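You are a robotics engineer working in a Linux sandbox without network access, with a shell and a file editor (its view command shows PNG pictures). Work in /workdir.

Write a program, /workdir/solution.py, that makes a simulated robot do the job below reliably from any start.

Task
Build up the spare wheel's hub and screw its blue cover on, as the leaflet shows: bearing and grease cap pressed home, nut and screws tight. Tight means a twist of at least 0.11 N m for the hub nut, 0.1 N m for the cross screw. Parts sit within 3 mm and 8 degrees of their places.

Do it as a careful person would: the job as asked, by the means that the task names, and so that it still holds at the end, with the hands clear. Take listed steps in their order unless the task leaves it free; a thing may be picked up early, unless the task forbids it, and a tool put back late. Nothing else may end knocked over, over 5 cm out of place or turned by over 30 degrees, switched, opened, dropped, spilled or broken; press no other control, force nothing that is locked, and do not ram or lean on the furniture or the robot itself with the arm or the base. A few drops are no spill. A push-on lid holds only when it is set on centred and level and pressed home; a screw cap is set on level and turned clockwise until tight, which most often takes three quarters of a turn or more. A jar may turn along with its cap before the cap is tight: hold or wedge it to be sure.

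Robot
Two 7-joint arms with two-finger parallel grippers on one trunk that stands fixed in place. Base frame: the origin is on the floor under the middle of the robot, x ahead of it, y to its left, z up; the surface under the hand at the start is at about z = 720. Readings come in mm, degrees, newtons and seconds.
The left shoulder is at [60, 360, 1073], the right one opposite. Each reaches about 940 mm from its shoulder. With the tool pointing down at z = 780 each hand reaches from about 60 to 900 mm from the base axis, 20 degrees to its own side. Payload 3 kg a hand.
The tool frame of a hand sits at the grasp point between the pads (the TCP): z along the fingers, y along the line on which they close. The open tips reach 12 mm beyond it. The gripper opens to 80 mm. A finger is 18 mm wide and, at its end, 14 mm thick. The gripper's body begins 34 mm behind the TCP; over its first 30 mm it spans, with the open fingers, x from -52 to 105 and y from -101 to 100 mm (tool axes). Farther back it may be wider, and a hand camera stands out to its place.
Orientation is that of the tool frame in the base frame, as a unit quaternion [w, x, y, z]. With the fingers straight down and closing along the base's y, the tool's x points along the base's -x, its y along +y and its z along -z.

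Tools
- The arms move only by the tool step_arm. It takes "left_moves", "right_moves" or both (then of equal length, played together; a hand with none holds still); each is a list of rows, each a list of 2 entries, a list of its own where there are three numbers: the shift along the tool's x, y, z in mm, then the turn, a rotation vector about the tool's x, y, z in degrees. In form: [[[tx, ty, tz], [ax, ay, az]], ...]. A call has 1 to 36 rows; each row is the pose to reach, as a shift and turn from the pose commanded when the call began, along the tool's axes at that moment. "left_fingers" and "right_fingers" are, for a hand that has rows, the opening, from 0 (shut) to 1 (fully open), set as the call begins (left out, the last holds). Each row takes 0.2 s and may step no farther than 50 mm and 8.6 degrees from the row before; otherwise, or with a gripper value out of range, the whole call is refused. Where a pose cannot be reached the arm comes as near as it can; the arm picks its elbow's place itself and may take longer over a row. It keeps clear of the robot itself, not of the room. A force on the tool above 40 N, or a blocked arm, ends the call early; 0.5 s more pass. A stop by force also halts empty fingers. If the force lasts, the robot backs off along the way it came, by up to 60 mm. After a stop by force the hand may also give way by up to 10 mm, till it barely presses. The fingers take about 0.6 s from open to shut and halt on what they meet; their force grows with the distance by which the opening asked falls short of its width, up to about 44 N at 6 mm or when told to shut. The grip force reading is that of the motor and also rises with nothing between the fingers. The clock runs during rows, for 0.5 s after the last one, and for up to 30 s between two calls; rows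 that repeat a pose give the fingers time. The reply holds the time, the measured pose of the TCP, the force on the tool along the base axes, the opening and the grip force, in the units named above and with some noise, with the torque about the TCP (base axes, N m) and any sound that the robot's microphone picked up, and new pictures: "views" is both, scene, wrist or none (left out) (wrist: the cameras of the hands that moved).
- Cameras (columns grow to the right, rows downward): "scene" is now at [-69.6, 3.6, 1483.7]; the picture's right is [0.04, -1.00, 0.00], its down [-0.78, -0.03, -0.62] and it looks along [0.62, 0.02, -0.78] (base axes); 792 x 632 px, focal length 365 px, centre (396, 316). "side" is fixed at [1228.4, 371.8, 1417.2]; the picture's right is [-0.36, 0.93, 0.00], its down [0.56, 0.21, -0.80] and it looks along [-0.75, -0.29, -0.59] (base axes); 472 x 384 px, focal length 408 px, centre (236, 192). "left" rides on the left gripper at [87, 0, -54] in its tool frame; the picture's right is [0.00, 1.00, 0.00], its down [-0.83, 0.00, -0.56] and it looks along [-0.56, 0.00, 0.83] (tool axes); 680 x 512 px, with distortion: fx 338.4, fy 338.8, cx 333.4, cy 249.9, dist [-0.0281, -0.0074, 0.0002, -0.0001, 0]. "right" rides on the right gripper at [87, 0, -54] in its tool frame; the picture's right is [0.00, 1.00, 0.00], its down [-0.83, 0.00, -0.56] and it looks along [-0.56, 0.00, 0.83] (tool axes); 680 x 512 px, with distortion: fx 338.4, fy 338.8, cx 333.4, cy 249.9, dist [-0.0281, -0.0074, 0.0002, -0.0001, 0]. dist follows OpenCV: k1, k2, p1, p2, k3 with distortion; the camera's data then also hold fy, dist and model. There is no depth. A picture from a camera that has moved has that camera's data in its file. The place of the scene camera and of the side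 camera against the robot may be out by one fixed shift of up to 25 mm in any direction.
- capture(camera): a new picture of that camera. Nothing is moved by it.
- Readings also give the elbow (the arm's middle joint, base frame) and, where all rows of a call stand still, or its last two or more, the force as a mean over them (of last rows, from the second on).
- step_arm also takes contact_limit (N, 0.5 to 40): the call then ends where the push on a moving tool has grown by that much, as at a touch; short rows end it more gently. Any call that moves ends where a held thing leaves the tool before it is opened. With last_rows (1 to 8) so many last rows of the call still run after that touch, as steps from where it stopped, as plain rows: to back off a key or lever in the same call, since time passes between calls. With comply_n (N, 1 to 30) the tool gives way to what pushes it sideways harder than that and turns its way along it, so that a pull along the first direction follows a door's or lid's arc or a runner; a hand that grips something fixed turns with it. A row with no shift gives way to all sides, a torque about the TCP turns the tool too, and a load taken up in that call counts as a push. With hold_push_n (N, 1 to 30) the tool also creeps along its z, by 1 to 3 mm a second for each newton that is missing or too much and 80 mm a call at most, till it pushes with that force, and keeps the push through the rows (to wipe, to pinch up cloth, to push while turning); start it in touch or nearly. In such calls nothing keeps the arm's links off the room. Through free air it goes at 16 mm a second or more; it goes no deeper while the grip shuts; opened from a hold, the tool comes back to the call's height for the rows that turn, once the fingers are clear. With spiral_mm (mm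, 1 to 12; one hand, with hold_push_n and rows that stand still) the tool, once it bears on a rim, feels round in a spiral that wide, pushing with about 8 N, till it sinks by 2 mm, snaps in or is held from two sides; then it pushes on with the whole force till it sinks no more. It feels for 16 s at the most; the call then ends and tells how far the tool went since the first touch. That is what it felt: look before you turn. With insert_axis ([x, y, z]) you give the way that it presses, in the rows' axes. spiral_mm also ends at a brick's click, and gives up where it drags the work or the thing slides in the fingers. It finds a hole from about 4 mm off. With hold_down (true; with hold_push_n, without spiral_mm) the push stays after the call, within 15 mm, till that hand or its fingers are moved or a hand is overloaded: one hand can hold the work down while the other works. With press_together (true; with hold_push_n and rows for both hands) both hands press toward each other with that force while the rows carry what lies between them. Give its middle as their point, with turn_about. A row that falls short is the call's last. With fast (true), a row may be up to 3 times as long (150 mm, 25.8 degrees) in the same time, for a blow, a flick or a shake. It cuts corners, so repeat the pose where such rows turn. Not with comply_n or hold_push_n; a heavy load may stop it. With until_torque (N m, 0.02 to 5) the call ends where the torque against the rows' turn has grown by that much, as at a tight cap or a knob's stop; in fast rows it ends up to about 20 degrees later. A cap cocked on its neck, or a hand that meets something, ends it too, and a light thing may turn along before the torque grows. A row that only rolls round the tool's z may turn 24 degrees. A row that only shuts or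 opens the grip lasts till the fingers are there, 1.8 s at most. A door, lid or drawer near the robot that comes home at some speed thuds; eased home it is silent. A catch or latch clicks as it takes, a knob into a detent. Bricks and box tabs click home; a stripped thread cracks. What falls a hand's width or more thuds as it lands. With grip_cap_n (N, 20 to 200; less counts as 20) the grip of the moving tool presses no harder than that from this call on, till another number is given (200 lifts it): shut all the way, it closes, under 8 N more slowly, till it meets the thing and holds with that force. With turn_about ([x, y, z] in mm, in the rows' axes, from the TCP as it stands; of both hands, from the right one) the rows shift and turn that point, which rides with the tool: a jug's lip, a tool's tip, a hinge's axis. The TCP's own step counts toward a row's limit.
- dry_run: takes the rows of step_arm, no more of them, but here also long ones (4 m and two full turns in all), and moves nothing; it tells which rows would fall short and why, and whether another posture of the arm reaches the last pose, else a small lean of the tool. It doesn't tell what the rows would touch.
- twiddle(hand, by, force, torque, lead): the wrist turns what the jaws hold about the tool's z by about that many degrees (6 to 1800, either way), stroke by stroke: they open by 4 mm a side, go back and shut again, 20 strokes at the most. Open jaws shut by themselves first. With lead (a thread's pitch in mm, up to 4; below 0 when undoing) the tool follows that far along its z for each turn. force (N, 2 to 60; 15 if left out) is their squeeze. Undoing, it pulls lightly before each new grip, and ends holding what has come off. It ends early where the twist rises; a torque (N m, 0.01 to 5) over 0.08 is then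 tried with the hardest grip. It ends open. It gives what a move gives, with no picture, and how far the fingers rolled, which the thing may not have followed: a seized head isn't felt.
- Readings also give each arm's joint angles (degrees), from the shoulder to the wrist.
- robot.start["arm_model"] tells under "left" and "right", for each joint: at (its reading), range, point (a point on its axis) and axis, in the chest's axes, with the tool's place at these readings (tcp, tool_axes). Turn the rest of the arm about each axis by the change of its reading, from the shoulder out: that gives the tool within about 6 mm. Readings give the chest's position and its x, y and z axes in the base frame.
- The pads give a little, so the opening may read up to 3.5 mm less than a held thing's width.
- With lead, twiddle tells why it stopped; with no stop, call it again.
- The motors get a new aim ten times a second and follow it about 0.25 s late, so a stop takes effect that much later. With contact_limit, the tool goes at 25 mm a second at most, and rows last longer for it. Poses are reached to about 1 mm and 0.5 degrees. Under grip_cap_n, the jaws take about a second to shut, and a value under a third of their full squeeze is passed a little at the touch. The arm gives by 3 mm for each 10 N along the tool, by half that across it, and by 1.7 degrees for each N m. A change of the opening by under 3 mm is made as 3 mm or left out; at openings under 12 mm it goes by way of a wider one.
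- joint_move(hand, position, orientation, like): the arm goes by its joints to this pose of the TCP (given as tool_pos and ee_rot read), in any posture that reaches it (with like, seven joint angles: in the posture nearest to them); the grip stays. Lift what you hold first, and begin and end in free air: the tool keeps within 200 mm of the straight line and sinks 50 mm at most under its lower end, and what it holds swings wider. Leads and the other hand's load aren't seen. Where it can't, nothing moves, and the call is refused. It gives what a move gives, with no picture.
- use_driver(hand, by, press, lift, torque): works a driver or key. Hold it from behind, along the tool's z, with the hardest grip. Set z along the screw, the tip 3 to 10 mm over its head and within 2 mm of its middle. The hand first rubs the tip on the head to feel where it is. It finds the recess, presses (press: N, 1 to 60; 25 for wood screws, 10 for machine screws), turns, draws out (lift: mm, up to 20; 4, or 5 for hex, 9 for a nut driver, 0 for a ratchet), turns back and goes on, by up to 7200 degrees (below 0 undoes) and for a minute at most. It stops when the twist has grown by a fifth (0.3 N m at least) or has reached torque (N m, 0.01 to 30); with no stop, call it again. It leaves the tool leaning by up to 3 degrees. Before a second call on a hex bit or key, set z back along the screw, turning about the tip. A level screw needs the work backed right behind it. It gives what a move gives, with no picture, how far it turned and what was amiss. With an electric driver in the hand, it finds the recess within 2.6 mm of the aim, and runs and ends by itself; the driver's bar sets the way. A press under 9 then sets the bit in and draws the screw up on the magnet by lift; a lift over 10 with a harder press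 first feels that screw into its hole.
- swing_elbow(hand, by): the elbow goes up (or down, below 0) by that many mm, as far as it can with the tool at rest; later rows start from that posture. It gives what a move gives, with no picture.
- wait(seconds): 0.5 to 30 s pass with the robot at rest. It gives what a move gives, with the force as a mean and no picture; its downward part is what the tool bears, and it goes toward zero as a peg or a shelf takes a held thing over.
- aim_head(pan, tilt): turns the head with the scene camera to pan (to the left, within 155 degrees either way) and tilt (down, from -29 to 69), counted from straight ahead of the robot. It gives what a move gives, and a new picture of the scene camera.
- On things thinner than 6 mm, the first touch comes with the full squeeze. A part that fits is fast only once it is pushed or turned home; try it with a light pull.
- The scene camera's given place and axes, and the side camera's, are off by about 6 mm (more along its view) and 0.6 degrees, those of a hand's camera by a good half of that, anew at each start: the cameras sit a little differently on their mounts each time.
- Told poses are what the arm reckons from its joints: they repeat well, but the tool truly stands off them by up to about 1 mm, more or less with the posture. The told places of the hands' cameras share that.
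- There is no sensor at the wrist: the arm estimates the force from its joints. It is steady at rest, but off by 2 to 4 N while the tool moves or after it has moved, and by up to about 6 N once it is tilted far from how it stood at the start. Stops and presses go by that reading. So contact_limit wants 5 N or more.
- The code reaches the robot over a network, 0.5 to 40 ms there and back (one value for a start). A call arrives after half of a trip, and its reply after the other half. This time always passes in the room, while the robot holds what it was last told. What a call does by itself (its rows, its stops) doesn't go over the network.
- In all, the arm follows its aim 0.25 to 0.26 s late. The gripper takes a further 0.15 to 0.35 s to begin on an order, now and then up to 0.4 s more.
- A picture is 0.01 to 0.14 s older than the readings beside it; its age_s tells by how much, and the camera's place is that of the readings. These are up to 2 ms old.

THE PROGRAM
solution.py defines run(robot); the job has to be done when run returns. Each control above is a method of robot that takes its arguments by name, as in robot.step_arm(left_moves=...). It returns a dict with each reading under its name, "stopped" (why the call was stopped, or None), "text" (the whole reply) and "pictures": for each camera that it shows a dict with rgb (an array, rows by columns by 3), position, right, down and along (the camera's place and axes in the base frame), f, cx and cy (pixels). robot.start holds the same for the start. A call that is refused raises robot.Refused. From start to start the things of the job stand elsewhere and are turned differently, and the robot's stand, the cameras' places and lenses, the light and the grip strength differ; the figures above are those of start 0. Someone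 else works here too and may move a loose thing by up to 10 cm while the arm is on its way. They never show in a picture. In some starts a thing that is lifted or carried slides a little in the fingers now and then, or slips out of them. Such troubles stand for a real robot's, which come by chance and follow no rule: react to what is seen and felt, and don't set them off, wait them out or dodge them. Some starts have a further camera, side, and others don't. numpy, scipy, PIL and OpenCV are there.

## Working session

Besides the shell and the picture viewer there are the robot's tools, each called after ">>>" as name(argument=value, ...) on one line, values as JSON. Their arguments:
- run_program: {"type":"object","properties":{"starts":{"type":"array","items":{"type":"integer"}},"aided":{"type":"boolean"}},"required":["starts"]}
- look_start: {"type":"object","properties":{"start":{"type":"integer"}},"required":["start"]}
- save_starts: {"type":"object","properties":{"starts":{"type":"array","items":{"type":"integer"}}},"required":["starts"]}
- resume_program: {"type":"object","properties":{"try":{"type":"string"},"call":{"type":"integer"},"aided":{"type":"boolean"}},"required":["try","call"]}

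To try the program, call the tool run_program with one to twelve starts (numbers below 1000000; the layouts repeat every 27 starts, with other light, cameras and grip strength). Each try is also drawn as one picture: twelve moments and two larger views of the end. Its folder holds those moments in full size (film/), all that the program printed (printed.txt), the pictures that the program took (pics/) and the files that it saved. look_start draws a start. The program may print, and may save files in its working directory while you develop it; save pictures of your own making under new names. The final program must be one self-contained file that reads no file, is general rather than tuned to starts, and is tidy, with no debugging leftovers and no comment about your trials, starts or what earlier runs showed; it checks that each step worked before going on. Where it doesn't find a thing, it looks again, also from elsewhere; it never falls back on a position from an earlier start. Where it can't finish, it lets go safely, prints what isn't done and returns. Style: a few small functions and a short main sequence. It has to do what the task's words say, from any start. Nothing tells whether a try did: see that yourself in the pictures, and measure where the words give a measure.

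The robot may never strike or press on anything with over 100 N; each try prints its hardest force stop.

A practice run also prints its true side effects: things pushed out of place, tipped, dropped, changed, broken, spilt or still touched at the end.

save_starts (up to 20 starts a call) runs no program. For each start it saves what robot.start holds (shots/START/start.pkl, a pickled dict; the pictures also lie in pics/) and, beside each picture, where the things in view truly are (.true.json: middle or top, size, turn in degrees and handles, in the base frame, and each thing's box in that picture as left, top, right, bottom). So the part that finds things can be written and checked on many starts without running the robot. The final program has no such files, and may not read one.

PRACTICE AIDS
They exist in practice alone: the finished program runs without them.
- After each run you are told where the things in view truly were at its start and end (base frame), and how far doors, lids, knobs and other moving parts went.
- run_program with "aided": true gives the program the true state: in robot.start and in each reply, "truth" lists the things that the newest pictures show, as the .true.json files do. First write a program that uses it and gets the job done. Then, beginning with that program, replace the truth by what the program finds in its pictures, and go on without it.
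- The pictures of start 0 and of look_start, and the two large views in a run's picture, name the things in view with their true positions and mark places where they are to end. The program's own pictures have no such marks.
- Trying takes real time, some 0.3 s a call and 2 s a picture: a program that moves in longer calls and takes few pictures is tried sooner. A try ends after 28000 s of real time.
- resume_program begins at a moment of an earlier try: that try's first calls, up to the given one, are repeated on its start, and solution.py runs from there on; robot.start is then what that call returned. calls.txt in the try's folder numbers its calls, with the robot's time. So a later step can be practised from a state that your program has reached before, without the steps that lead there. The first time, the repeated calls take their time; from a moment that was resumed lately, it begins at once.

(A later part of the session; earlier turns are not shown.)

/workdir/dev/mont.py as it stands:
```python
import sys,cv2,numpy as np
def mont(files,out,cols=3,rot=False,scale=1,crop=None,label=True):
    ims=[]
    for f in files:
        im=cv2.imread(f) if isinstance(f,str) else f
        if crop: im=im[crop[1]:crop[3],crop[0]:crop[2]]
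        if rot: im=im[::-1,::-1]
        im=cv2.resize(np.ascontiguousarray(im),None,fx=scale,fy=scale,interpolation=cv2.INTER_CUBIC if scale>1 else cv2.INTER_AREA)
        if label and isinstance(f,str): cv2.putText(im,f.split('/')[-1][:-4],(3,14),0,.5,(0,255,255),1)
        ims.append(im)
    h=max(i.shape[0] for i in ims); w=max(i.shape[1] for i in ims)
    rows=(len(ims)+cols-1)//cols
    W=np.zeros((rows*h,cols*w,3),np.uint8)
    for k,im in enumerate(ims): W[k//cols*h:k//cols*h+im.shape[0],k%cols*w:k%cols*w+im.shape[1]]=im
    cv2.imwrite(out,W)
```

```bash
cd /workdir; wc -l src/*.py; cat src/i_stock.py
```

```text
   140 src/a_geometry.py
   117 src/b_site.py
   227 src/c_arm.py
   114 src/d_parts.py
   169 src/e_view.py
    66 src/f_wheel.py
   233 src/g_find.py
   138 src/h_grasp.py
   143 src/i_stock.py
   194 src/j_fetch.py
    86 src/k_hub.py
   116 src/l_cover.py
    51 src/m_screws.py
   241 src/n_driver.py
   169 src/o_rake.py
    63 src/y_main.py
    23 src/z_run.py
  2290 total


# ---------------------------------------------------------------- keeping track of the parts

# where to look, and the hand's yaw for it: on the side of the wheel where the parts lie, round the wheel, from high up
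STATIONS = ((-50, 310, 0), (70, 310, 0), (170, 290, -60), (275, 285, -150), (270, 415, -110), (160, 425, -90),
            (50, 425, -90), (-60, 425, -70))
OUTSKIRTS = ((-180, 400, -70), (-180, 240, -70), (-230, 80, -140), (-210, -130, -140), (-90, -280, 40),
             (90, -280, 40), (200, -150, 40), (220, 140, 0), (390, 240, -30), (390, 410, -60))
LOOKOUTS = ((0, 0, -40), (30, 330, -70), (260, 230, -30), (-210, 120, -110), (0, -280, 40), (210, -130, 20))


def survey(arm, stations=STATIONS):
    """Looks over the board and the table, from other sides each time, and lists the parts still to be fitted."""
    site, views, attempt = arm.site, [], arm.site.surveys % 6
    site.surveys += 1
    arm.release(80)
    for x, y, yaw in stations:
        target = site.at(x + (0, 35, -35)[attempt % 3], y, BOARD)
        yaws = yaw + (0, -35, 35)[attempt % 3] + np.array([0, -25, 25, -50, 50])
        view = arm.look_at(target, 175 + 40 * (attempt // 3), [facing(a, b) for b in (-28, -15, 0) for a in yaws])
        views += [view] if view else []
    site.wood = wood_tint(site, views)
    seats = [(SCREW, site.at(x, y, BOARD + 11)) for x, y in STANDS] + [(WASHER, site.at(*PEG, BOARD + 11))]
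    parts = [seated(site, views, kind, place) for kind, place in seats if site.unfitted[kind]]
    site.parts = [part for part in site.parts if site.ground(part.centre) > BOARD]
    site.parts += [part for part in parts if part.score > .75]
    find_parts(site, views, site.missing())


def wheel_views(arm):
    """Steep pictures of the wheel from three sides, always from the same places."""
    arm.release(80)
    return [arm.look_at(arm.site.at(0, 0, FLANGE) + 45 * tilted(90, yaw + 180), 210,
                        [facing(yaw + change, -22) for change in (0, 25, -25)]) for yaw in (40, -50, -140)]


def wheel_changes(site, views):
    """Views of what looks different on the wheel from before, but for the parts that are fitted or known."""
    known = [Part(POST, site.at(*post, FLANGE - 33)) for post in site.turned] if site.fitted else site.fittings[:1]
    known += [] if site.fitted else [Part(BUSH, site.at(*post, DISC + 38)) for post in POSTS]
    known += [part for part in site.parts if site.ground(part.centre) > BOARD]
    rim = circle(site.at(0, 0, FLANGE - 5), TYRE - 20, 36)[0]
    return [new.since(old, rim).without(known) for old, new in zip(site.wheel_before, views)
            if old and new and norm(old.eye - new.eye) < 10]


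def fallen_part(site, views, kind):
    """The pose on the wheel that best explains the changes as a part of this kind, or None."""
    span = np.arange(-TYRE, TYRE)
    places = site.at(0, 0, 0) + grid(span, span, (FLANGE,)).reshape(len(span), -1, 3)
    places[..., 2] = site.ground(places) + min(kind.half, kind.radius)
    shown = [view.shows(places).astype(np.float32) for view in views]
    image = sum(sample(view.change, view.project(places)) * w for view, w in zip(views, shown)) / (sum(shown) + .5)
    found = [locate(site, views, kind, locate(site, views, kind, place, 3).centre)
             for place in spots(places, image, places[..., 2] > DISC, 1.3 * max(kind.radius, 7), 5, .07)]
    found = [part for part in found if part.apart_from(site.parts + site.fittings, 6)
             and part.centre[2] < resting(site, kind, part.centre[None], part.axis[None])[0] + 8]
    return max(found, key=lambda part: part.score - .1 * site.in_vain(part), default=None)


def search_wheel(arm, kind):
    """Looks for a part that may have fallen onto the wheel. Tells whether there is one."""
    site = arm.site
    part = fallen_part(site, wheel_changes(site, wheel_views(arm)), kind)
    if part and part.score > .1 * site.in_vain(part) + .28:
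        site.parts.append(part)
    return part in site.parts


def search_driver(arm):
    """Looks from high up, all round the wheel, for the screwdriver's yellow collar, and then closely at it."""
    site = arm.site
    arm.release(80)
    for x, y, yaw in LOOKOUTS:
        view = arm.look_at(site.at(x, y, BOARD), 380, [facing(yaw + change, -25) for change in (0, 25, -25, 50, -50)])
        if view and any(look_for(arm, {DRIVER: 1}, place) for place in yellow_spots(site, [view])):
            return True
    return False


def search_fallen(arm, kind):
    return search_driver(arm) if kind is DRIVER else search_wheel(arm, kind)


def search(arm, kind):
    """The next of ever wider searches for a part: beside the wheel, where it may have fallen, and in the gap."""
    site = arm.site
    count = site.searches[kind] = site.searches.get(kind, 0) + 1
    if count > 14:
        raise GiveUp(f'no {kind.name} was found')
    if count in (2, 4, 7, 9, 13):
        if site.dropped:
            search_fallen(arm, kind)
    elif count in (5, 11) and kind not in (CAP, DRIVER):
        rake_out(arm, kind)
    else:
        survey(arm, STATIONS + OUTSKIRTS * (count > (1 if site.dropped else 6)))


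def parts_of(arm, kind):
    """The known parts of a kind, the easiest first. Searches till there is one."""
    site = arm.site
    while not any(part.kind is kind for part in site.parts):
        search(arm, kind)
    return sorted((part for part in site.parts if part.kind is kind),
                  key=lambda part: part.tilt / 50 - min(part.score, 1) - min(site.distance(part.centre) / 40, 1))


def look_for(arm, wanted, place):
    """Looks from several sides for parts that have come to lie near a place, and adds them to the list."""
    site = arm.site
    place = np.r_[place[:2], site.ground(place) + 5]
    yaw = -110 if site.local(place)[0] > 200 else -70 if site.local(place)[1] > 380 else -10
    distance, sides, pitches = 150, (25, -25), (-28, -15, -40)
    if wanted.get(DRIVER):
        distance, sides, pitches = 230, (45, -25, -95), (-12, -25)
    views = [arm.look_at(place, distance, [facing(yaw + side + a, b) for b in pitches for a in (0, 25, -25, 50, -50)])
             for side in sides]
    return find_parts(site, [view for view in views if view], wanted) if any(views) else []


def still_there(arm, part):
    """Checks a part from where the hand is, if it can be seen well. In doubt it is looked for anew."""
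    site, heading = arm.site, angle_about(Z, X, part.axis)
    view = arm.look().without([other for other in site.parts if other is not part])
    hidden = part.kind is DRIVER and view.shows(part.centre - 8 * part.axis[None]) < 1
    if hidden or site.ground(part.centre) > BOARD or part.doubts > 1:
        return True
    like = search_pose(site, [view], part.kind, part.centre, (part.tilt,) * 2, level=part.level,
                       headings=(heading - 8, heading + 8))
    sight = unit(part.centre - view.eye)
    shift = np.cross(sight, np.cross(like.centre - part.centre, sight)) * [1, 1, 0]
    enough = (.3 if part.kind is DRIVER else .42) * min(part.score, 1.2) / (1 + part.doubts)
    if sight[2] < -.6 and not (part.level or part.doubts):
        enough = max(enough, locate(site, [view], part.kind, part.centre).score - .12)
    if like.score > enough and norm(shift) < 2.5 + part.doubts:
        part.centre = part.centre + .4 * shift
        return True
    site.parts.remove(part)
    for found in look_for(arm, {part.kind: 1}, part.centre):
        found.doubts = part.doubts + 1 if norm(found.centre - part.centre) < 10 else 0
    return False
```

```bash
cd /workdir; cat dev/q42.py; cat dev/off.py; cat dev/e12.py; cat dev/inject.py
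```

```text
exec(open('/workdir/dev/off.py').read())
import re
for k in map(int,sys.argv[2:]):
    run=f'{sys.argv[1]}_start{k}'; d=load(f'runs/{run}/data.pkl'); log=d['log']
    L,R=from_ck(run+'/ck_1.pkl'); S=L.site; S.handled={CAP}
    def V(l): return View(l['pic'],l['mount'],l['opening'])
    tg=[S.at(0,0,FLANGE)+45*tilted(90,y+180) for y in (40,-50,-140)]
    def isw(l,j): return l['side']=='left' and l['opening']>75 and norm(l['p']+l['R']@(CAMERA+SIGHT*210)-tg[j])<4
    idx=[i for i in range(len(log)-2) if all(isw(log[i+j],j) for j in range(3))]
    last=None; done=set()
    for i in idx:
        T=[]
        for l in log[i:i+3]:
            T+=[t for t in l['truth'] if t['name'] in KINDS and not any(o['name']==t['name'] and norm(np.subtract(o['centre'],t['centre']))<3 for o in T)]
        cov=any(t['name']=='blue cover' and norm(S.local(np.array(t['centre']))[:2])<20 for t in T)
        if cov!=last:
            last=cov; S.wheel_before=[V(l) for l in log[i:i+3]]; S.fitted=[Part(COVER,S.at(0,0,FLANGE))]*cov; continue
        on=[t for t in T if t['centre'][2]>775 and norm(S.local(np.array(t['centre']))[:2])>25 and min(norm(S.local(np.array(t['centre']))[:2]-POSTS))>6 and 'driver' not in t['name'] and 'cover' not in t['name']]
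        S.turned={p:0 for p in POSTS if any(t['name']=='cross screw' and norm(S.local(np.array(t['centre']))[:2]-p)<6 for t in T)}
        key=str([(np.array(t['centre'])//4).tolist() for t in on])
        if key in done: continue
        done.add(key); S.parts=[]; vs=[V(l) for l in log[i:i+3]]
        kind=KINDS[on[0]['name']] if on else SCREW if cov else BUSH; out=[]; t0=time.time()
        for n in range(len(on)+1):
            f=fallen_part(S,wheel_changes(S,vs),kind)
            if not f: out.append('None'); break
            t=min(on,key=lambda t:norm(f.centre-t['centre'])) if on else None
            e=norm(f.centre-t['centre']) if t else 99
            out.append('%.2f '%f.score+('e%.1f %d/%d'%(e,f.tilt,t['tilt']) if e<15 else 'X%s'%S.local(f.centre).round())); S.parts.append(f)
        print(k,i,kind.name,len(on),' | '.join(out),'%.1fs'%((time.time()-t0)/len(out)),flush=True)
import pickle,time,glob,sys
for f in sorted(glob.glob('/workdir/src/[a-y]*.py')): exec(compile(open(f).read(),f,'exec'))
np.set_printoptions(suppress=True,precision=1,linewidth=200)
class Fake:
    def __init__(s,k): s.start=pickle.load(open(f'/workdir/shots/{k}/start.pkl','rb'))
def arms(k,c):
    r=Fake(k); L=Arm(r,'left'); R=Arm(r,'right'); S=L.site=R.site=Site(np.r_[c[:2],DISC]); return L,R,S

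def load(path):
    d=pickle.load(open(path,'rb'))
    for l in d['log']: l['pic']['rgb']=cv2.imdecode(l['pic']['rgb'],1)
    return d
def views(d,tag,side='left',mount=None): return [View(l['pic'],l['mount'] if mount is None else mount,l['opening']) for l in d['log'] if l['tag']==tag and l['side']==side]
def truths(d):
    out=[]
    for l in d['log']:
        for t in l['truth'] or []:
            if not any(o['name']==t['name'] and norm(np.subtract(o['centre'],t['centre']))<6 for o in out): out.append(t)
    return out
def draw(v,P,s=2,col=(0,255,0),im=None):
    if im is None: im=cv2.resize(v.picture['rgb'][:,:,::-1],None,fx=s,fy=s,interpolation=cv2.INTER_CUBIC)
    for p in (P if np.iscomplexobj(P) else v.project(P)).ravel(): cv2.circle(im,(int(round((p.real+.5)*s-.5)),int(round((p.imag+.5)*s-.5))),0 if s<4 else 1,col,-1)
    return im
sys.path.insert(0,'/workdir/dev')
from mont import mont
_x=open('/workdir/dev/x3.py').read(); exec(_x[_x.index('def rich'):_x.index('def checkpoint')]); exec(_x[_x.index('KINDS='):_x.index('def chatty')])
def from_ck(path):
    d=pickle.load(open('/workdir/runs/'+path,'rb')); r=Fake(int(path.split('start')[1].split('/')[0])%27); r.start.update(d['model']); A=[Arm(r,'left'),Arm(r,'right')]
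    for a,s in zip(A,d['arms']): a.mount,a.site,a.held=s['mount'],rich(s['site']),rich(s['held'])
    return A
FROM=None; UNTIL=99; BUDGET=75; STRICT=False
SKIP=globals().get('SKIP',())
def run(robot):
    record(); chatty(robot); counted(robot); trace()
    if FROM: L,R,d=restore(robot,FROM); first=d['step']
    else: L,R,first=Arm(robot,'left'),Arm(robot,'right'),0
    L.other,R.other=R,L; LIMIT[0]=NCALL[0]+BUDGET
    try:
        for i,(name,*step) in list(enumerate(steps(L,R)))[first:UNTIL]:
            if i in SKIP: continue
            TAG[0]='wheel' if i==0 else 'other'
            if 'STEP_BUDGET' in globals():
                LIMIT[0]=min(NCALL[0]+STEP_BUDGET,BUDGET)
                try: persist(*step)
                except GiveUp as e:
                    if NCALL[0]>=BUDGET: raise
                    print('GIVEUP',name,e,show=True); LIMIT[0]=NCALL[0]+100; stand_down(L); continue
            else: step[0](*step[1:]) if STRICT else persist(*step)
            kind=[k for k in step if isinstance(k,Kind)] or {screw_nut:[NUT],seat_bush:[BUSH],insert_screw:[SCREW],run_down:[SCREW],fit_cover:[COVER]}.get(step[0])
            print('DONE',name,'t',L.reply['time_s'],seen(L,kind[0]) if kind else '')
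            checkpoint(str(i+1),L,R,step=i+1)
        print('ALL DONE t',L.reply['time_s'],'calls',NCALL[0],show=True)
    except (GiveUp,Retry) as e: print('GIVEUP',name,e,show=True)
    finally: dump(left=(L.site.origin,L.mount))

SKIP=(1,2,3,4,5,*range(16,24)); STEP_BUDGET=420
QUOTA={BEARING:0,SPACER:0,SEAL:0,WASHER:0,NUT:0,CAP:1,BUSH:2,SCREW:2,DRIVER:0,COVER:0}
def drop(arm,way):
    kind=arm.held.part.kind; QUOTA[kind]-=1; held=arm.held; arm.held=None
    arm.move(arm.p+way,step=30,opening=min(arm.opening+12,80)); arm.lost=held.carried(arm.p,arm.R); arm.hold(5)
    print('INJECT',kind.name,arm.site.local(arm.lost.centre).round()); raise Retry('a part slipped out')
_take=take; _move=Arm.move; DICE=[None]
def dice(arm):
    if DICE[0] is None: DICE[0]=np.random.default_rng(int(arm.site.origin.sum()*1000)%100000)
    return DICE[0]
def take(arm,grasp):
    _take(arm,grasp); kind=grasp.part.kind; S=arm.site; D=dice(arm)
    if QUOTA[kind]>0 and (grasp.part.tilt<5 or kind is DRIVER) and S.ground(grasp.part.centre)<=BOARD:
        for _ in range(10):
            if kind is DRIVER: p=arm.p+[D.uniform(0,70),D.uniform(0,30),D.uniform(20,60)]; R=turn(Z,D.uniform(0,40))@arm.R; way=20*X
            else: p=S.at(0,0,D.uniform(875,900))+D.uniform(70,200)*tilted(90,D.uniform(30,150)); R=facing(D.uniform(-90,30)); way=unit((S.at(0,0,p[2])-p))*60
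            if arm.travel(p,R): drop(arm,way)
def move(self,p,R=None,step=45.,**k):
    k['step']=step
    if self.held and self.held.part.kind is COVER and QUOTA[COVER]>0 and norm((p-self.p)[:2])>100:
        _move(self,self.p+(p-self.p)*dice(self).uniform(0,.45),**k); drop(self,unit(p-self.p)*30)
    return _move(self,p,R,**k)
Arm.move=move
```

```bash
cd /workdir; cat src/a_geometry.py src/b_site.py src/c_arm.py
```

```text
"""Builds up the spare wheel's hub and screws its blue cover on. Units: mm, degrees, N, N m."""
import copy
from contextlib import suppress
from heapq import heappop, heappush
from itertools import chain, islice, product

import cv2
import numpy as np
from scipy.spatial.transform import Rotation as Rot

X, Y, Z = np.eye(3)
RANDOM = np.random.default_rng(0)


class GiveUp(Exception):
    """A step cannot be finished."""


class Retry(Exception):
    """A step went wrong in a way that a fresh look and another go may mend."""


# ---------------------------------------------------------------- geometry

def dot(u, v):
    return np.einsum('...i,...i->...', u, v)


def norm(v):
    return np.sqrt(dot(v, v))


def unit(v):
    return v / (norm(v)[..., None] + 1e-12)


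def apply(R, v):
    return np.einsum('...ij,...j->...i', R, v)


def turn(axis, degrees):
    """Rotation matrices about a unit axis."""
    a = np.radians(degrees)[..., None, None]
    K = np.cross(np.eye(3), axis)
    return np.eye(3) + np.sin(a) * K + (1 - np.cos(a)) * (K @ K)


def angle(u, v):
    return np.degrees(np.arccos(np.clip(dot(unit(u), unit(v)), -1, 1)))


def angle_about(axis, u, v):
    """The turn about axis that takes u toward v."""
    return np.degrees(np.arctan2(dot(axis, np.cross(u, v)), dot(u, v) - dot(u, axis) * dot(v, axis)))


def angle_for(axis, u, v, wanted, branch):
    """The turn of u about axis that gives it this dot product with v (nan if there is none)."""
    reach = norm(np.cross(axis, u)) * norm(np.cross(axis, v))
    cosine = (wanted - dot(u, axis) * dot(v, axis)) / (reach + 1e-12)
    return angle_about(axis, u, v) + branch * np.degrees(np.arccos(np.where(np.abs(cosine) <= 1, cosine, np.nan)))


def facing(yaw=0., pitch=0., roll=0.):
    """Tool axes. At zero the fingers point down with the camera behind them; pitch lowers the camera."""
    return turn(Z, yaw) @ np.diag([-1., 1., -1.]) @ turn(Y, -pitch) @ turn(X, roll)


def frame(x, z):
    """Tool axes with this z, and with x as near to the given one as can be."""
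    y = unit(np.cross(z, x))
    return np.c_[np.cross(y, z), y, z]


def across(axis):
    """Two unit vectors square to an axis and to each other."""
    u = unit(np.cross(Y if abs(axis[1]) < .9 else X, axis))
    return u, np.cross(axis, u)


def grid(*ranges):
    """Rows of all combinations of values."""
    return np.stack(np.meshgrid(*ranges, indexing='ij'), -1).reshape(-1, len(ranges)).astype(float)


def cylinder_distance(points, centre, axis, radius, half):
    along = (points - centre) @ axis
    side = np.sqrt(np.maximum(dot(points - centre, points - centre) - along ** 2, 0)) - radius
    end = np.abs(along) - half
    return np.hypot(np.maximum(side, 0), np.maximum(end, 0)) + np.minimum(np.maximum(side, end), 0)


def box_distance(points, low, high):
    out = np.maximum(np.asarray(low) - points, points - high)
    return norm(np.maximum(out, 0)) + np.minimum(np.maximum.reduce(list(np.moveaxis(out, -1, 0))), 0)


class Chain:
    """Kinematics of one arm."""

    def __init__(self, model, chest, chest_axes):
        self.at = np.array(model['at'])
        self.low, self.high = np.array(model['range']).T
        self.points = chest + np.array(model['point']) @ chest_axes
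        self.axes = unit(np.array(model['axis']) @ chest_axes)
        self.tcp = chest + np.array(model['tcp']) @ chest_axes
        self.tool = Rot.from_matrix((np.array(model['tool_axes']) @ chest_axes).T).as_matrix()

    def forward(self, q):
        """For rows of joint angles: the TCP, the tool's axes, and each joint's point and axis."""
        R, shift, points, axes = np.tile(np.eye(3), (len(q), 1, 1)), np.zeros(3), [], []
        for point, axis, change in zip(self.points, self.axes, (q - self.at).T):
            points.append(R @ point + shift)
            axes.append(R @ axis)
            R = R @ turn(axis, change)
            shift = points[-1] - R @ point
        return R @ self.tcp + shift, R @ self.tool, points, axes

    def inverse(self, p, R):
        """Rows of joint angles that reach a pose, one for each sampled angle of the last joint and each branch."""
        a, (shoulder, elbow, wrist, flange) = self.axes, self.points[[0, 3, 5, 6]]
        last, wrist_branch, shoulder_branch = grid(np.arange(self.low[6], self.high[6], 1.5), (1, -1), (1, -1)).T
        d = np.zeros((7, len(last)))
        d[6] = last - self.at[6]
        hand = R @ self.tool.T
        link = hand @ turn(a[6], -d[6])
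        back = shoulder - (p + hand @ (flange - self.tcp) + link @ (wrist - flange))
        upper, lower = shoulder - elbow, wrist - elbow
        span = (upper @ upper + lower @ lower - dot(back, back)) / 2
        d[3] = angle_for(a[3], lower, upper, span, -np.sign(angle_about(a[3], lower, upper)))
        seen, wanted = apply(link.swapaxes(1, 2), back), turn(a[3], -d[3]) @ upper - lower
        d[5] = angle_for(a[5], seen, a[4], wanted @ a[4], wrist_branch)
        d[4] = angle_about(a[4], apply(turn(a[5], d[5]), seen), wanted)
        arm = link @ turn(a[5], -d[5]) @ turn(a[4], -d[4]) @ turn(a[3], -d[3])
        d[1] = angle_for(a[1], a[2], a[0], arm @ a[2] @ a[0], shoulder_branch)
        d[0] = angle_about(a[0], turn(a[1], d[1]) @ a[2], arm @ a[2])
        d[2] = angle_about(a[2], a[1], turn(a[1], -d[1]) @ turn(a[0], -d[0]) @ arm @ a[1])
        middle = (self.low + self.high) / 2
        q = (self.at + d.T - middle + 180) % 360 - 180 + middle
        return q[((q > self.low) & (q < self.high)).all(1)]


# ---------------------------------------------------------------- the fixture and the hand

TABLE = 720.
BOARD = TABLE + 12
DISC = BOARD + 46                     # the wheel's floor, round the hub
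FLANGE = DISC + 45                    # the top of the cover's flange, once it is on
COVER_REST = BOARD + 25.3             # the same, as it lies beside the wheel
# the height of the wheel's top within each radius, bare and with the cover on
TERRACES = ((205., DISC + 47.5), (152., DISC + 46), (133., DISC + 31), (124., DISC + .8), (76., DISC + 5))
DOME = ((152., FLANGE + 1), (80., FLANGE + 8), (65., FLANGE + 13), (45., FLANGE + 15), (23., FLANGE + 30))
TYRE = 217.
BOARD_END, BOARD_SIDE, WALL = 230., 460., 485.
STANDS = [(-5., 274. + 47 * i) for i in range(4)]
POSTS = [(73.5 * sx, 73.5 * sy) for sx, sy in ((1, -1), (-1, 1), (1, 1), (-1, -1))]
PEG = (125., 280.)
CAMERA, SIGHT = np.array([87., 0, -54]), np.array([-.5627, 0, .8266])
TIP = 12.
LEAFLET_LEAN = 31.


def leaflet_foot(y, yaw):
    """The middle of the leaflet's lower edge, if it stands as near to the board as it can."""
    return np.stack([BOARD_END + 10 + 215 * np.abs(np.sin(np.radians(yaw))), y, TABLE + 0 * y], -1)


class Site:
    """The wheel on its board and what stands round it. Its axes: x away from the robot, y toward the wall."""

    def __init__(self, centre, yaw=0.):
        self.origin, self.axes = centre - DISC * Z, turn(Z, yaw)
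        self.leaflet = (0., 0., 330.)                 # its middle's y, its yaw and its half width
        self.parts, self.fitted, self.wood, self.wheel_before = [], [], None, None
        self.failures, self.raked, self.searches, self.surveys, self.dropped = [], [], {}, 0, False
        self.fittings = [Part(kind, self.at(*place, DISC)) for kind, place in
                         [(HUB, (0, 0)), (VALVE, (0, -105.5)), *((POST, post) for post in POSTS)]]
        self.unfitted = {kind: kind.count for kind in (BEARING, SPACER, SEAL, WASHER, NUT, CAP, BUSH, SCREW, DRIVER)}
        self.cover, self.turned = self.at(15, -365, COVER_REST), {}
        self.driver_home, self.driver_out, self.blocked, self.handled = None, False, [], set()
        self.cap_top = Z                              # both ends of the cap have the same outline

    def missing(self):
        """How many loose parts of each kind are not in the list."""
        return {kind: max(count - sum(part.kind is kind for part in self.parts), 0)
                for kind, count in self.unfitted.items()}

    def in_vain(self, part):
        """How many grasps, and pairs of strokes, have failed where a part is."""
        reach = 15 if self.ground(part.centre) > BOARD else 5
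        return (sum(norm(grasp.part.centre - part.centre) < reach for grasp in self.failures)
                + sum(norm(place - part.centre) < reach for place in self.raked) // 2)

    def at(self, x, y, z):
        return self.origin + self.axes @ [x, y, z]

    def local(self, p):
        return (p - self.origin) @ self.axes

    def ground(self, p):
        """The height of what lies under points. Low ones may be under the tyre's bulge."""
        p = self.local(p)
        level, r = np.where((p[..., 0] < BOARD_END) & (p[..., 1] < BOARD_SIDE), BOARD, TABLE), norm(p[..., :2])
        r = np.where((r > 180) & (p[..., 2] < DISC - 8), TYRE, r)
        for radius, height in TERRACES[:1] + DOME if self.fitted else TERRACES:
            level = np.where(r < radius, height, level)
        return level

    def give(self, p):
        """For points on top of the wheel: by how much its rounded shapes may lie lower than they are reckoned."""
        return 4 * Z * (self.ground(p) > DISC + 40)[..., None]

    def screens(self):
        """Points all over the wheel, and all over the leaflet: what hides the board and the table from view."""
        sections = [(r, DISC + z) for r, z in ((192, -42), (207, -27), (215, -10), (216, 10), (208, 30), (195, 44))]
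        rings = [circle(self.at(0, 0, z), r, 120)[0] for r, z in sections + [(r, FLANGE) for r in range(10, 190, 30)]]
        y, yaw, half = self.leaflet
        sheet = grid((0, 30), np.linspace(-half, half, 24), np.linspace(0, 320, 16))
        sheet = self.origin + (leaflet_foot(y, yaw) + sheet @ (turn(Z, yaw) @ turn(Y, LEAFLET_LEAN)).T) @ self.axes.T
        return [np.concatenate(rings)] + [sheet] * int(half < 300)

    def floor_distance(self, points):
        p = self.local(points)
        r, z = norm(p[..., :2]), p[..., 2]
        near = [z - TABLE, box_distance(p, (-300, -500, 0), (BOARD_END, BOARD_SIDE, BOARD))]
        near += [np.maximum(r - radius, z - height) for radius, height in TERRACES[-2:]]
        return np.minimum.reduce(near)

    def distance(self, points):
        """How far points are from everything upright that stays where it is."""
        p = self.local(points)
        r, z = norm(p[..., :2]), p[..., 2]
        tyre = np.maximum(box_distance(np.stack([r, z], -1), (143, 0), (197, DISC + 24.7)) - 20,
                          box_distance(np.stack([r, z], -1), (0, DISC - 9), (179, 2000)) - 38)
        rim = np.minimum(*(box_distance(np.stack([r, z], -1), (inner, 0), (150, DISC + top))
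                           for inner, top in ((124, 38), (133, 44.7))))
        y, yaw, half = self.leaflet
        sheet = (p - leaflet_foot(y, yaw)) @ turn(Z, yaw) @ turn(Y, LEAFLET_LEAN)
        near = [WALL - p[..., 1], tyre, rim, box_distance(sheet, (-5, -half, 0), (150, half, 320))]
        near += [cylinder_distance(p, np.array([x, y, BOARD]), Z, 9, 8) for x, y in STANDS]
        near += [part.distance(points) for part in self.fitted]
        near.append(cylinder_distance(p, np.array([*PEG, BOARD]), Z, 8, 10))
        return np.min(near, axis=0)


FINGER = np.r_[grid(np.linspace(-9, 9, 5), np.linspace(0, 14, 4), (TIP, 6, -1, -9)),
               grid((-10.5, 0, 10.5), (3, 24), (-20, -30))]
BODY = np.r_[grid((-22, 22), np.linspace(-101, 101, 15), (-34,)), grid((0,), np.linspace(-101, 101, 15), (-34,)),
             grid((-32, 32), (-101, -50, 50, 101), (-70, -100)), grid((0,), (-112, 112), (-105,)),
             grid((-52, -38), (-12, 0, 12), (-45, -75)), grid((-66,), (-66, 66), (-115, -150)),
             grid((45, 62, 80, 96), (-15, 0, 15), (-49,)), grid((109,), (-15, 0, 15), (-69,))]


def hand_points(p, R, opening):
    """For tool poses and openings, single or in rows: points on the fingers and on the hand's body."""
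    spread = np.r_[0 * FINGER + Y, 0 * FINGER - Y, 0 * BODY] * np.asarray(opening)[..., None, None] / 2
    return p[..., None, :] + (np.r_[FINGER, FINGER * [1, -1, 1], BODY] + spread) @ R.swapaxes(-1, -2)


# ---------------------------------------------------------------- moving an arm

EASY = 6.                             # a posture that costs less is far from the joints' ends and easy to leave


class Arm:
    """One arm. Every move is reckoned from the pose that was last measured."""

    def __init__(self, robot, side):
        self.robot, self.side, self.site, self.mount = robot, side, None, np.zeros(6)
        start = robot.start
        self.chain = Chain(start['arm_model'][side], np.array(start['chest position']), np.array(start['chest axes']))
        self.other, self.held, self.lost, self.snapped = None, None, None, False
        self.trail = []
        self.read(start)

    def read(self, reply):
        def value(name):
            return np.array(reply[f'{self.side}_{name}'], float)
        self.reply, self.stopped = reply, reply.get('stopped')
        self.p, self.R = value('tool_pos'), Rot.from_quat(np.roll(value('ee_rot'), -1)).as_matrix()
        self.q, self.force, self.moment = value('joint angles'), value('force'), value('moment')
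        self.opening = float(value('opening'))
        self.snapped |= 'snap' in reply.get('text', '')
        if self.held and (self.opening < self.held.least or 'left the tool' in str(self.stopped)):
            self.held, self.lost = None, self.held.carried(self.p, self.R)
            raise Retry('a part slipped out')

    def rows(self, rows, opening=None, **options):
        if opening is not None:
            options[self.side + '_fingers'] = float(np.clip(opening / 80, 0, 1))
        self.read(self.robot.step_arm(**{self.side + '_moves': np.array(rows, float).tolist()}, **options))

    def hold(self, rows=1, **options):
        self.rows(np.zeros((rows, 2, 3)), **options)

    def move(self, p, R=None, step=45., **options):
        """A straight move. Tells whether it ran to its end."""
        R = self.R if R is None else R
        change = np.array([(p - self.p) @ self.R, Rot.from_matrix(self.R.T @ R).as_rotvec(degrees=True)])
        count = int(np.ceil(max(norm(change[0]) / step, norm(change[1]) / 8.4, 1)))
        self.rows([change * (i + 1) / count for i in range(min(count, 36))], **options)
        if count > 36 and not self.stopped:
            return self.move(p, R, step, **options)
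        return not self.stopped

    def follow(self, poses, **options):
        """Goes through poses that lie close together. Tells whether it got to the last."""
        self.rows([[(p - self.p) @ self.R, Rot.from_matrix(self.R.T @ R).as_rotvec(degrees=True)] for p, R in poses],
                  **options)
        return not self.stopped

    def miss(self, p, R, lever):
        """How far the tool is from a pose, with a wrong turn counted at this distance."""
        return norm(p - self.p) + lever * Rot.from_matrix(self.R.T @ R).magnitude()

    def settle(self, p, R, within=.45, lever=0.):
        """Creeps to a pose: the joints stick, so a move may end up to a millimetre off."""
        for _ in range(4):
            if self.miss(p, R, lever) > within and not self.move(self.p + .8 * (p - self.p), R):
                raise Retry(f'the {self.side} hand met something')

    def spin(self, degrees, **options):
        """Rolls the tool about its z as far as the wrist allows. Returns how far it went."""
        wrist = self.q[6]
        degrees = np.clip(degrees, wrist - self.chain.high[6] + 8, wrist - self.chain.low[6] - 8)
        count = int(abs(degrees) / 23.9) + 1
        self.rows([[np.zeros(3), Z * degrees * min(row / count, 1)] for row in range(1, count + 2)], **options)
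        return wrist - self.q[6]

    def link_clearance(self, q):
        p, R, points, axes = self.chain.forward(q)
        outward = axes[5] * (1 if self.side == 'left' else -1)
        balls = [points[3] + 60 * axes[3], points[3] - 60 * axes[3], points[5] + 30 * outward,
                 points[5] - 88 * outward, (points[3] + points[5]) / 2, *(p - back * R[:, :, 2] for back in (150, 225))]
        balls = np.array(balls)
        return np.minimum(self.site.distance(balls), self.site.floor_distance(balls)).min(0) - 57

    def postures(self, p, R):
        """Joint angles that reach a pose clear of the room, the best first, and what they cost."""
        q = self.chain.inverse(p, R)
        margin = np.minimum(q - self.chain.low, self.chain.high - q)
        q, margin = q[margin.min(1) > 4], margin[margin.min(1) > 4]
        if not len(q):
            return q, np.zeros(0)
        clear = self.link_clearance(q)
        shoulder, _, _, elbow, _, wrist, _ = self.chain.forward(q)[2]
        swing = angle_about(unit(wrist - shoulder), Z, elbow - shoulder)
        cost = ((np.maximum(25 - margin, 0) / 15) ** 2).sum(1) + (np.maximum(50 - clear, 0) / 25) ** 2
        cost += (swing / 30) ** 2 + (q[:, 2] / 45) ** 2 + (q[:, 4] / 80) ** 2 + (q[:, 4] / 100) ** 4
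        cost += 3 * np.clip(1 - q[:, 5] / 10, 0, 1)
        order = [i for i in np.argsort(cost) if clear[i] > 12 and abs(swing[i]) < 60 and abs(q[i, 2]) < 75]
        return q[order], cost[order]

    def effort(self, p, R):
        costs = self.postures(p, R)[1]
        return costs[0] if len(costs) else np.inf

    def clearance(self, q):
        """For rows of joint angles: how much room the arm, the hand and its load have."""
        p, R, _, _ = self.chain.forward(q)
        hand = hand_points(p, R, self.opening)
        if self.held:
            hand = np.concatenate([hand, p[:, None] + self.held.load() @ R.swapaxes(1, 2)], 1)
        near = [self.site.distance(hand), self.site.floor_distance(hand) - 25]
        near += [part.distance(hand) for part in self.site.parts + self.site.fittings]
        return np.minimum(np.min(near, axis=(0, 2)), self.link_clearance(q))

    def way_is_free(self, first, last):
        """Whether the joints can go straight from one posture to another."""
        q = np.linspace(first, last, 24)
        p, near, rise = self.chain.forward(q)[0], self.clearance(q), 2.5 * np.arange(24) - 2
        needed = np.minimum(25, np.minimum(near[0] + rise, near[-1] + rise[::-1]))
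        stray = norm(np.cross(p - p[0], unit(p[-1] - p[0]))).max()
        return (near >= needed).all() and stray < 160 and p[:, 2].min() > min(p[0, 2], p[-1, 2]) - 35

    def pose_at(self, q):
        return tuple(value[0] for value in self.chain.forward(q[None])[:2])

    def by_joints(self, q):
        """Tells whether the arm took up the posture."""
        (p, R), last = self.pose_at(q), self.q
        orientation = np.roll(Rot.from_matrix(R).as_quat(), 1).tolist()
        try:
            self.read(self.robot.joint_move(hand=self.side, position=p.tolist(), orientation=orientation,
                                            like=q.tolist()))
        except self.robot.Refused:
            return False
        if self.stopped:
            raise Retry(f'the {self.side} arm was stopped on its way')
        self.trail = self.trail[-2:] + [last]
        return True

    def detours(self, goal, count):
        """Postures to pass through: recent ones, some high over the work, and some near both ends of the way."""
        yield from self.trail
        for y in (60, 260) if self.side == 'left' else (-260, -60):
            for yaw, z in grid((-140, -70, 0, 70, 140), (900, 1010, 1100)):
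                yield from self.postures(self.site.at(40, y, z), facing(yaw))[0][:1]
        for q, other in ((self.q, goal), (goal, self.q)):
            p, R = self.pose_at(q)
            near = [(p + rise * Z - back * Y, R, q) for rise, back in ((40, 0), (90, 40), (170, 130))]
            for share in RANDOM.uniform(0, 1, count):
                lean = Rot.from_rotvec(RANDOM.normal(0, (15, 15, 40)) * share, degrees=True).as_matrix()
                shift = RANDOM.uniform((-80, -200, 0), (200, 40, 160)) * share + 15 * Z
                near.append((p + shift, lean @ R, q + share * RANDOM.uniform() * (other - q)))
            for p, R, like in near:
                yield from sorted(self.postures(p, R)[0], key=lambda option: norm(option - like))[:1]

    def route(self, goals, barred, count):
        """The shortest free chain of postures to one of the goals, without the barred moves; None if there is none."""
        def free(first, last):
            return not any(norm(first - a) + norm(last - b) < 8 for a, b in barred) and self.way_is_free(first, last)
        if free(self.q, goals[0]):
            return goals[:1]
        stops = np.array([*self.detours(goals[0], count)])
        nodes, heap, reached = [*goals, self.q, *stops[self.clearance(stops) > 12]], [(0, [len(goals)])], set()
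        heights = np.maximum(self.chain.forward(np.array(nodes))[0][:, 2] - 880, 0) * (self.held is not None)
        while heap:
            cost, path = heappop(heap)
            last = path[-1]
            if last in reached or len(path) > 1 and not free(nodes[path[-2]], nodes[last]):
                continue
            if last < len(goals):
                return [nodes[i] for i in path[1:]]
            reached.add(last)
            for i in set(range(len(nodes))) - reached:
                length = np.abs(nodes[i] - nodes[last]).max()
                length += length ** 2 * len(barred) / 200 + (40 * i if i < len(goals) else 0)
                heappush(heap, (cost + 40 + length + heights[i] / 3, path + [i]))

    def travel(self, p, R, tries=3):
        """Goes through free air to a pose, in a good posture. Tells whether it got there."""
        if self.site.distance(hand_points(p, R, self.opening)).min() < 1:
            return False
        goals, barred, count = self.postures(p, R)[0][:31:6], [], 0
        while len(goals) and len(barred) < 10 * tries and count < 15 * tries:
            route = self.route(goals, barred, count)
            if route is None:
                count += 15
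                continue
            refused = next((q for q in route if not self.by_joints(q)), None)
            if refused is None:
                return True
            barred.append((self.q, refused))
            count = max(count, 15 * (len(barred) > 2))
        return False

    def look(self):
        return View(self.robot.capture(camera=self.side)['pictures'][self.side], self.mount, self.opening)

    def look_at(self, target, distance, choices):
        """A picture of a point, with the first of these tool orientations that is easy or in reach; else None."""
        load = self.held.load() if self.held else np.zeros((1, 3))
        aim = np.array([25, 0, load[:, 2].max() + 45]) if self.held else CAMERA + SIGHT * distance
        for R in sorted(choices, key=lambda R: self.effort(target - R @ aim, R) > EASY):
            p = target - R @ aim
            clear = [*room(self.site, p, R, self.opening, self.site.parts), self.site.distance(p + load @ R.T).min()]
            if min(clear) > 12 and self.travel(p, R, tries=2):
                view = self.look()
                view.target = target
                return view.without([self.held.carried(self.p, self.R)] if self.held else [])

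    def go(self, p, R):
        if not (self.travel(p, R) or self.travel(p + 20 * Z, R) and self.move(p, R, step=10, contact_limit=10)):
            raise Retry(f'the {self.side} arm found no way')

    def tuck_elbow(self):
        """Swings the left elbow back from the wall, where it may drift in a long straight move. The tool stays."""
        for _ in range(3):
            options = self.postures(self.p, self.R)[0]
            options = options[norm(self.chain.forward((options + self.q) / 2)[0] - self.p) < 4]
            if not (len(options) and self.q[2] > max(options[0, 2] + 10, 15) and self.by_joints(options[0])):
                return

    def feel(self, p, step=2., force=6.):
        """A slow move that ends at a touch. Tells whether there was one."""
        return not self.move(p, step=step, contact_limit=force)

    def grip(self, force=200):
        self.hold(3, opening=0, grip_cap_n=force)

    def release(self, opening):
        self.held = None
        self.hold(3, opening=opening)
```

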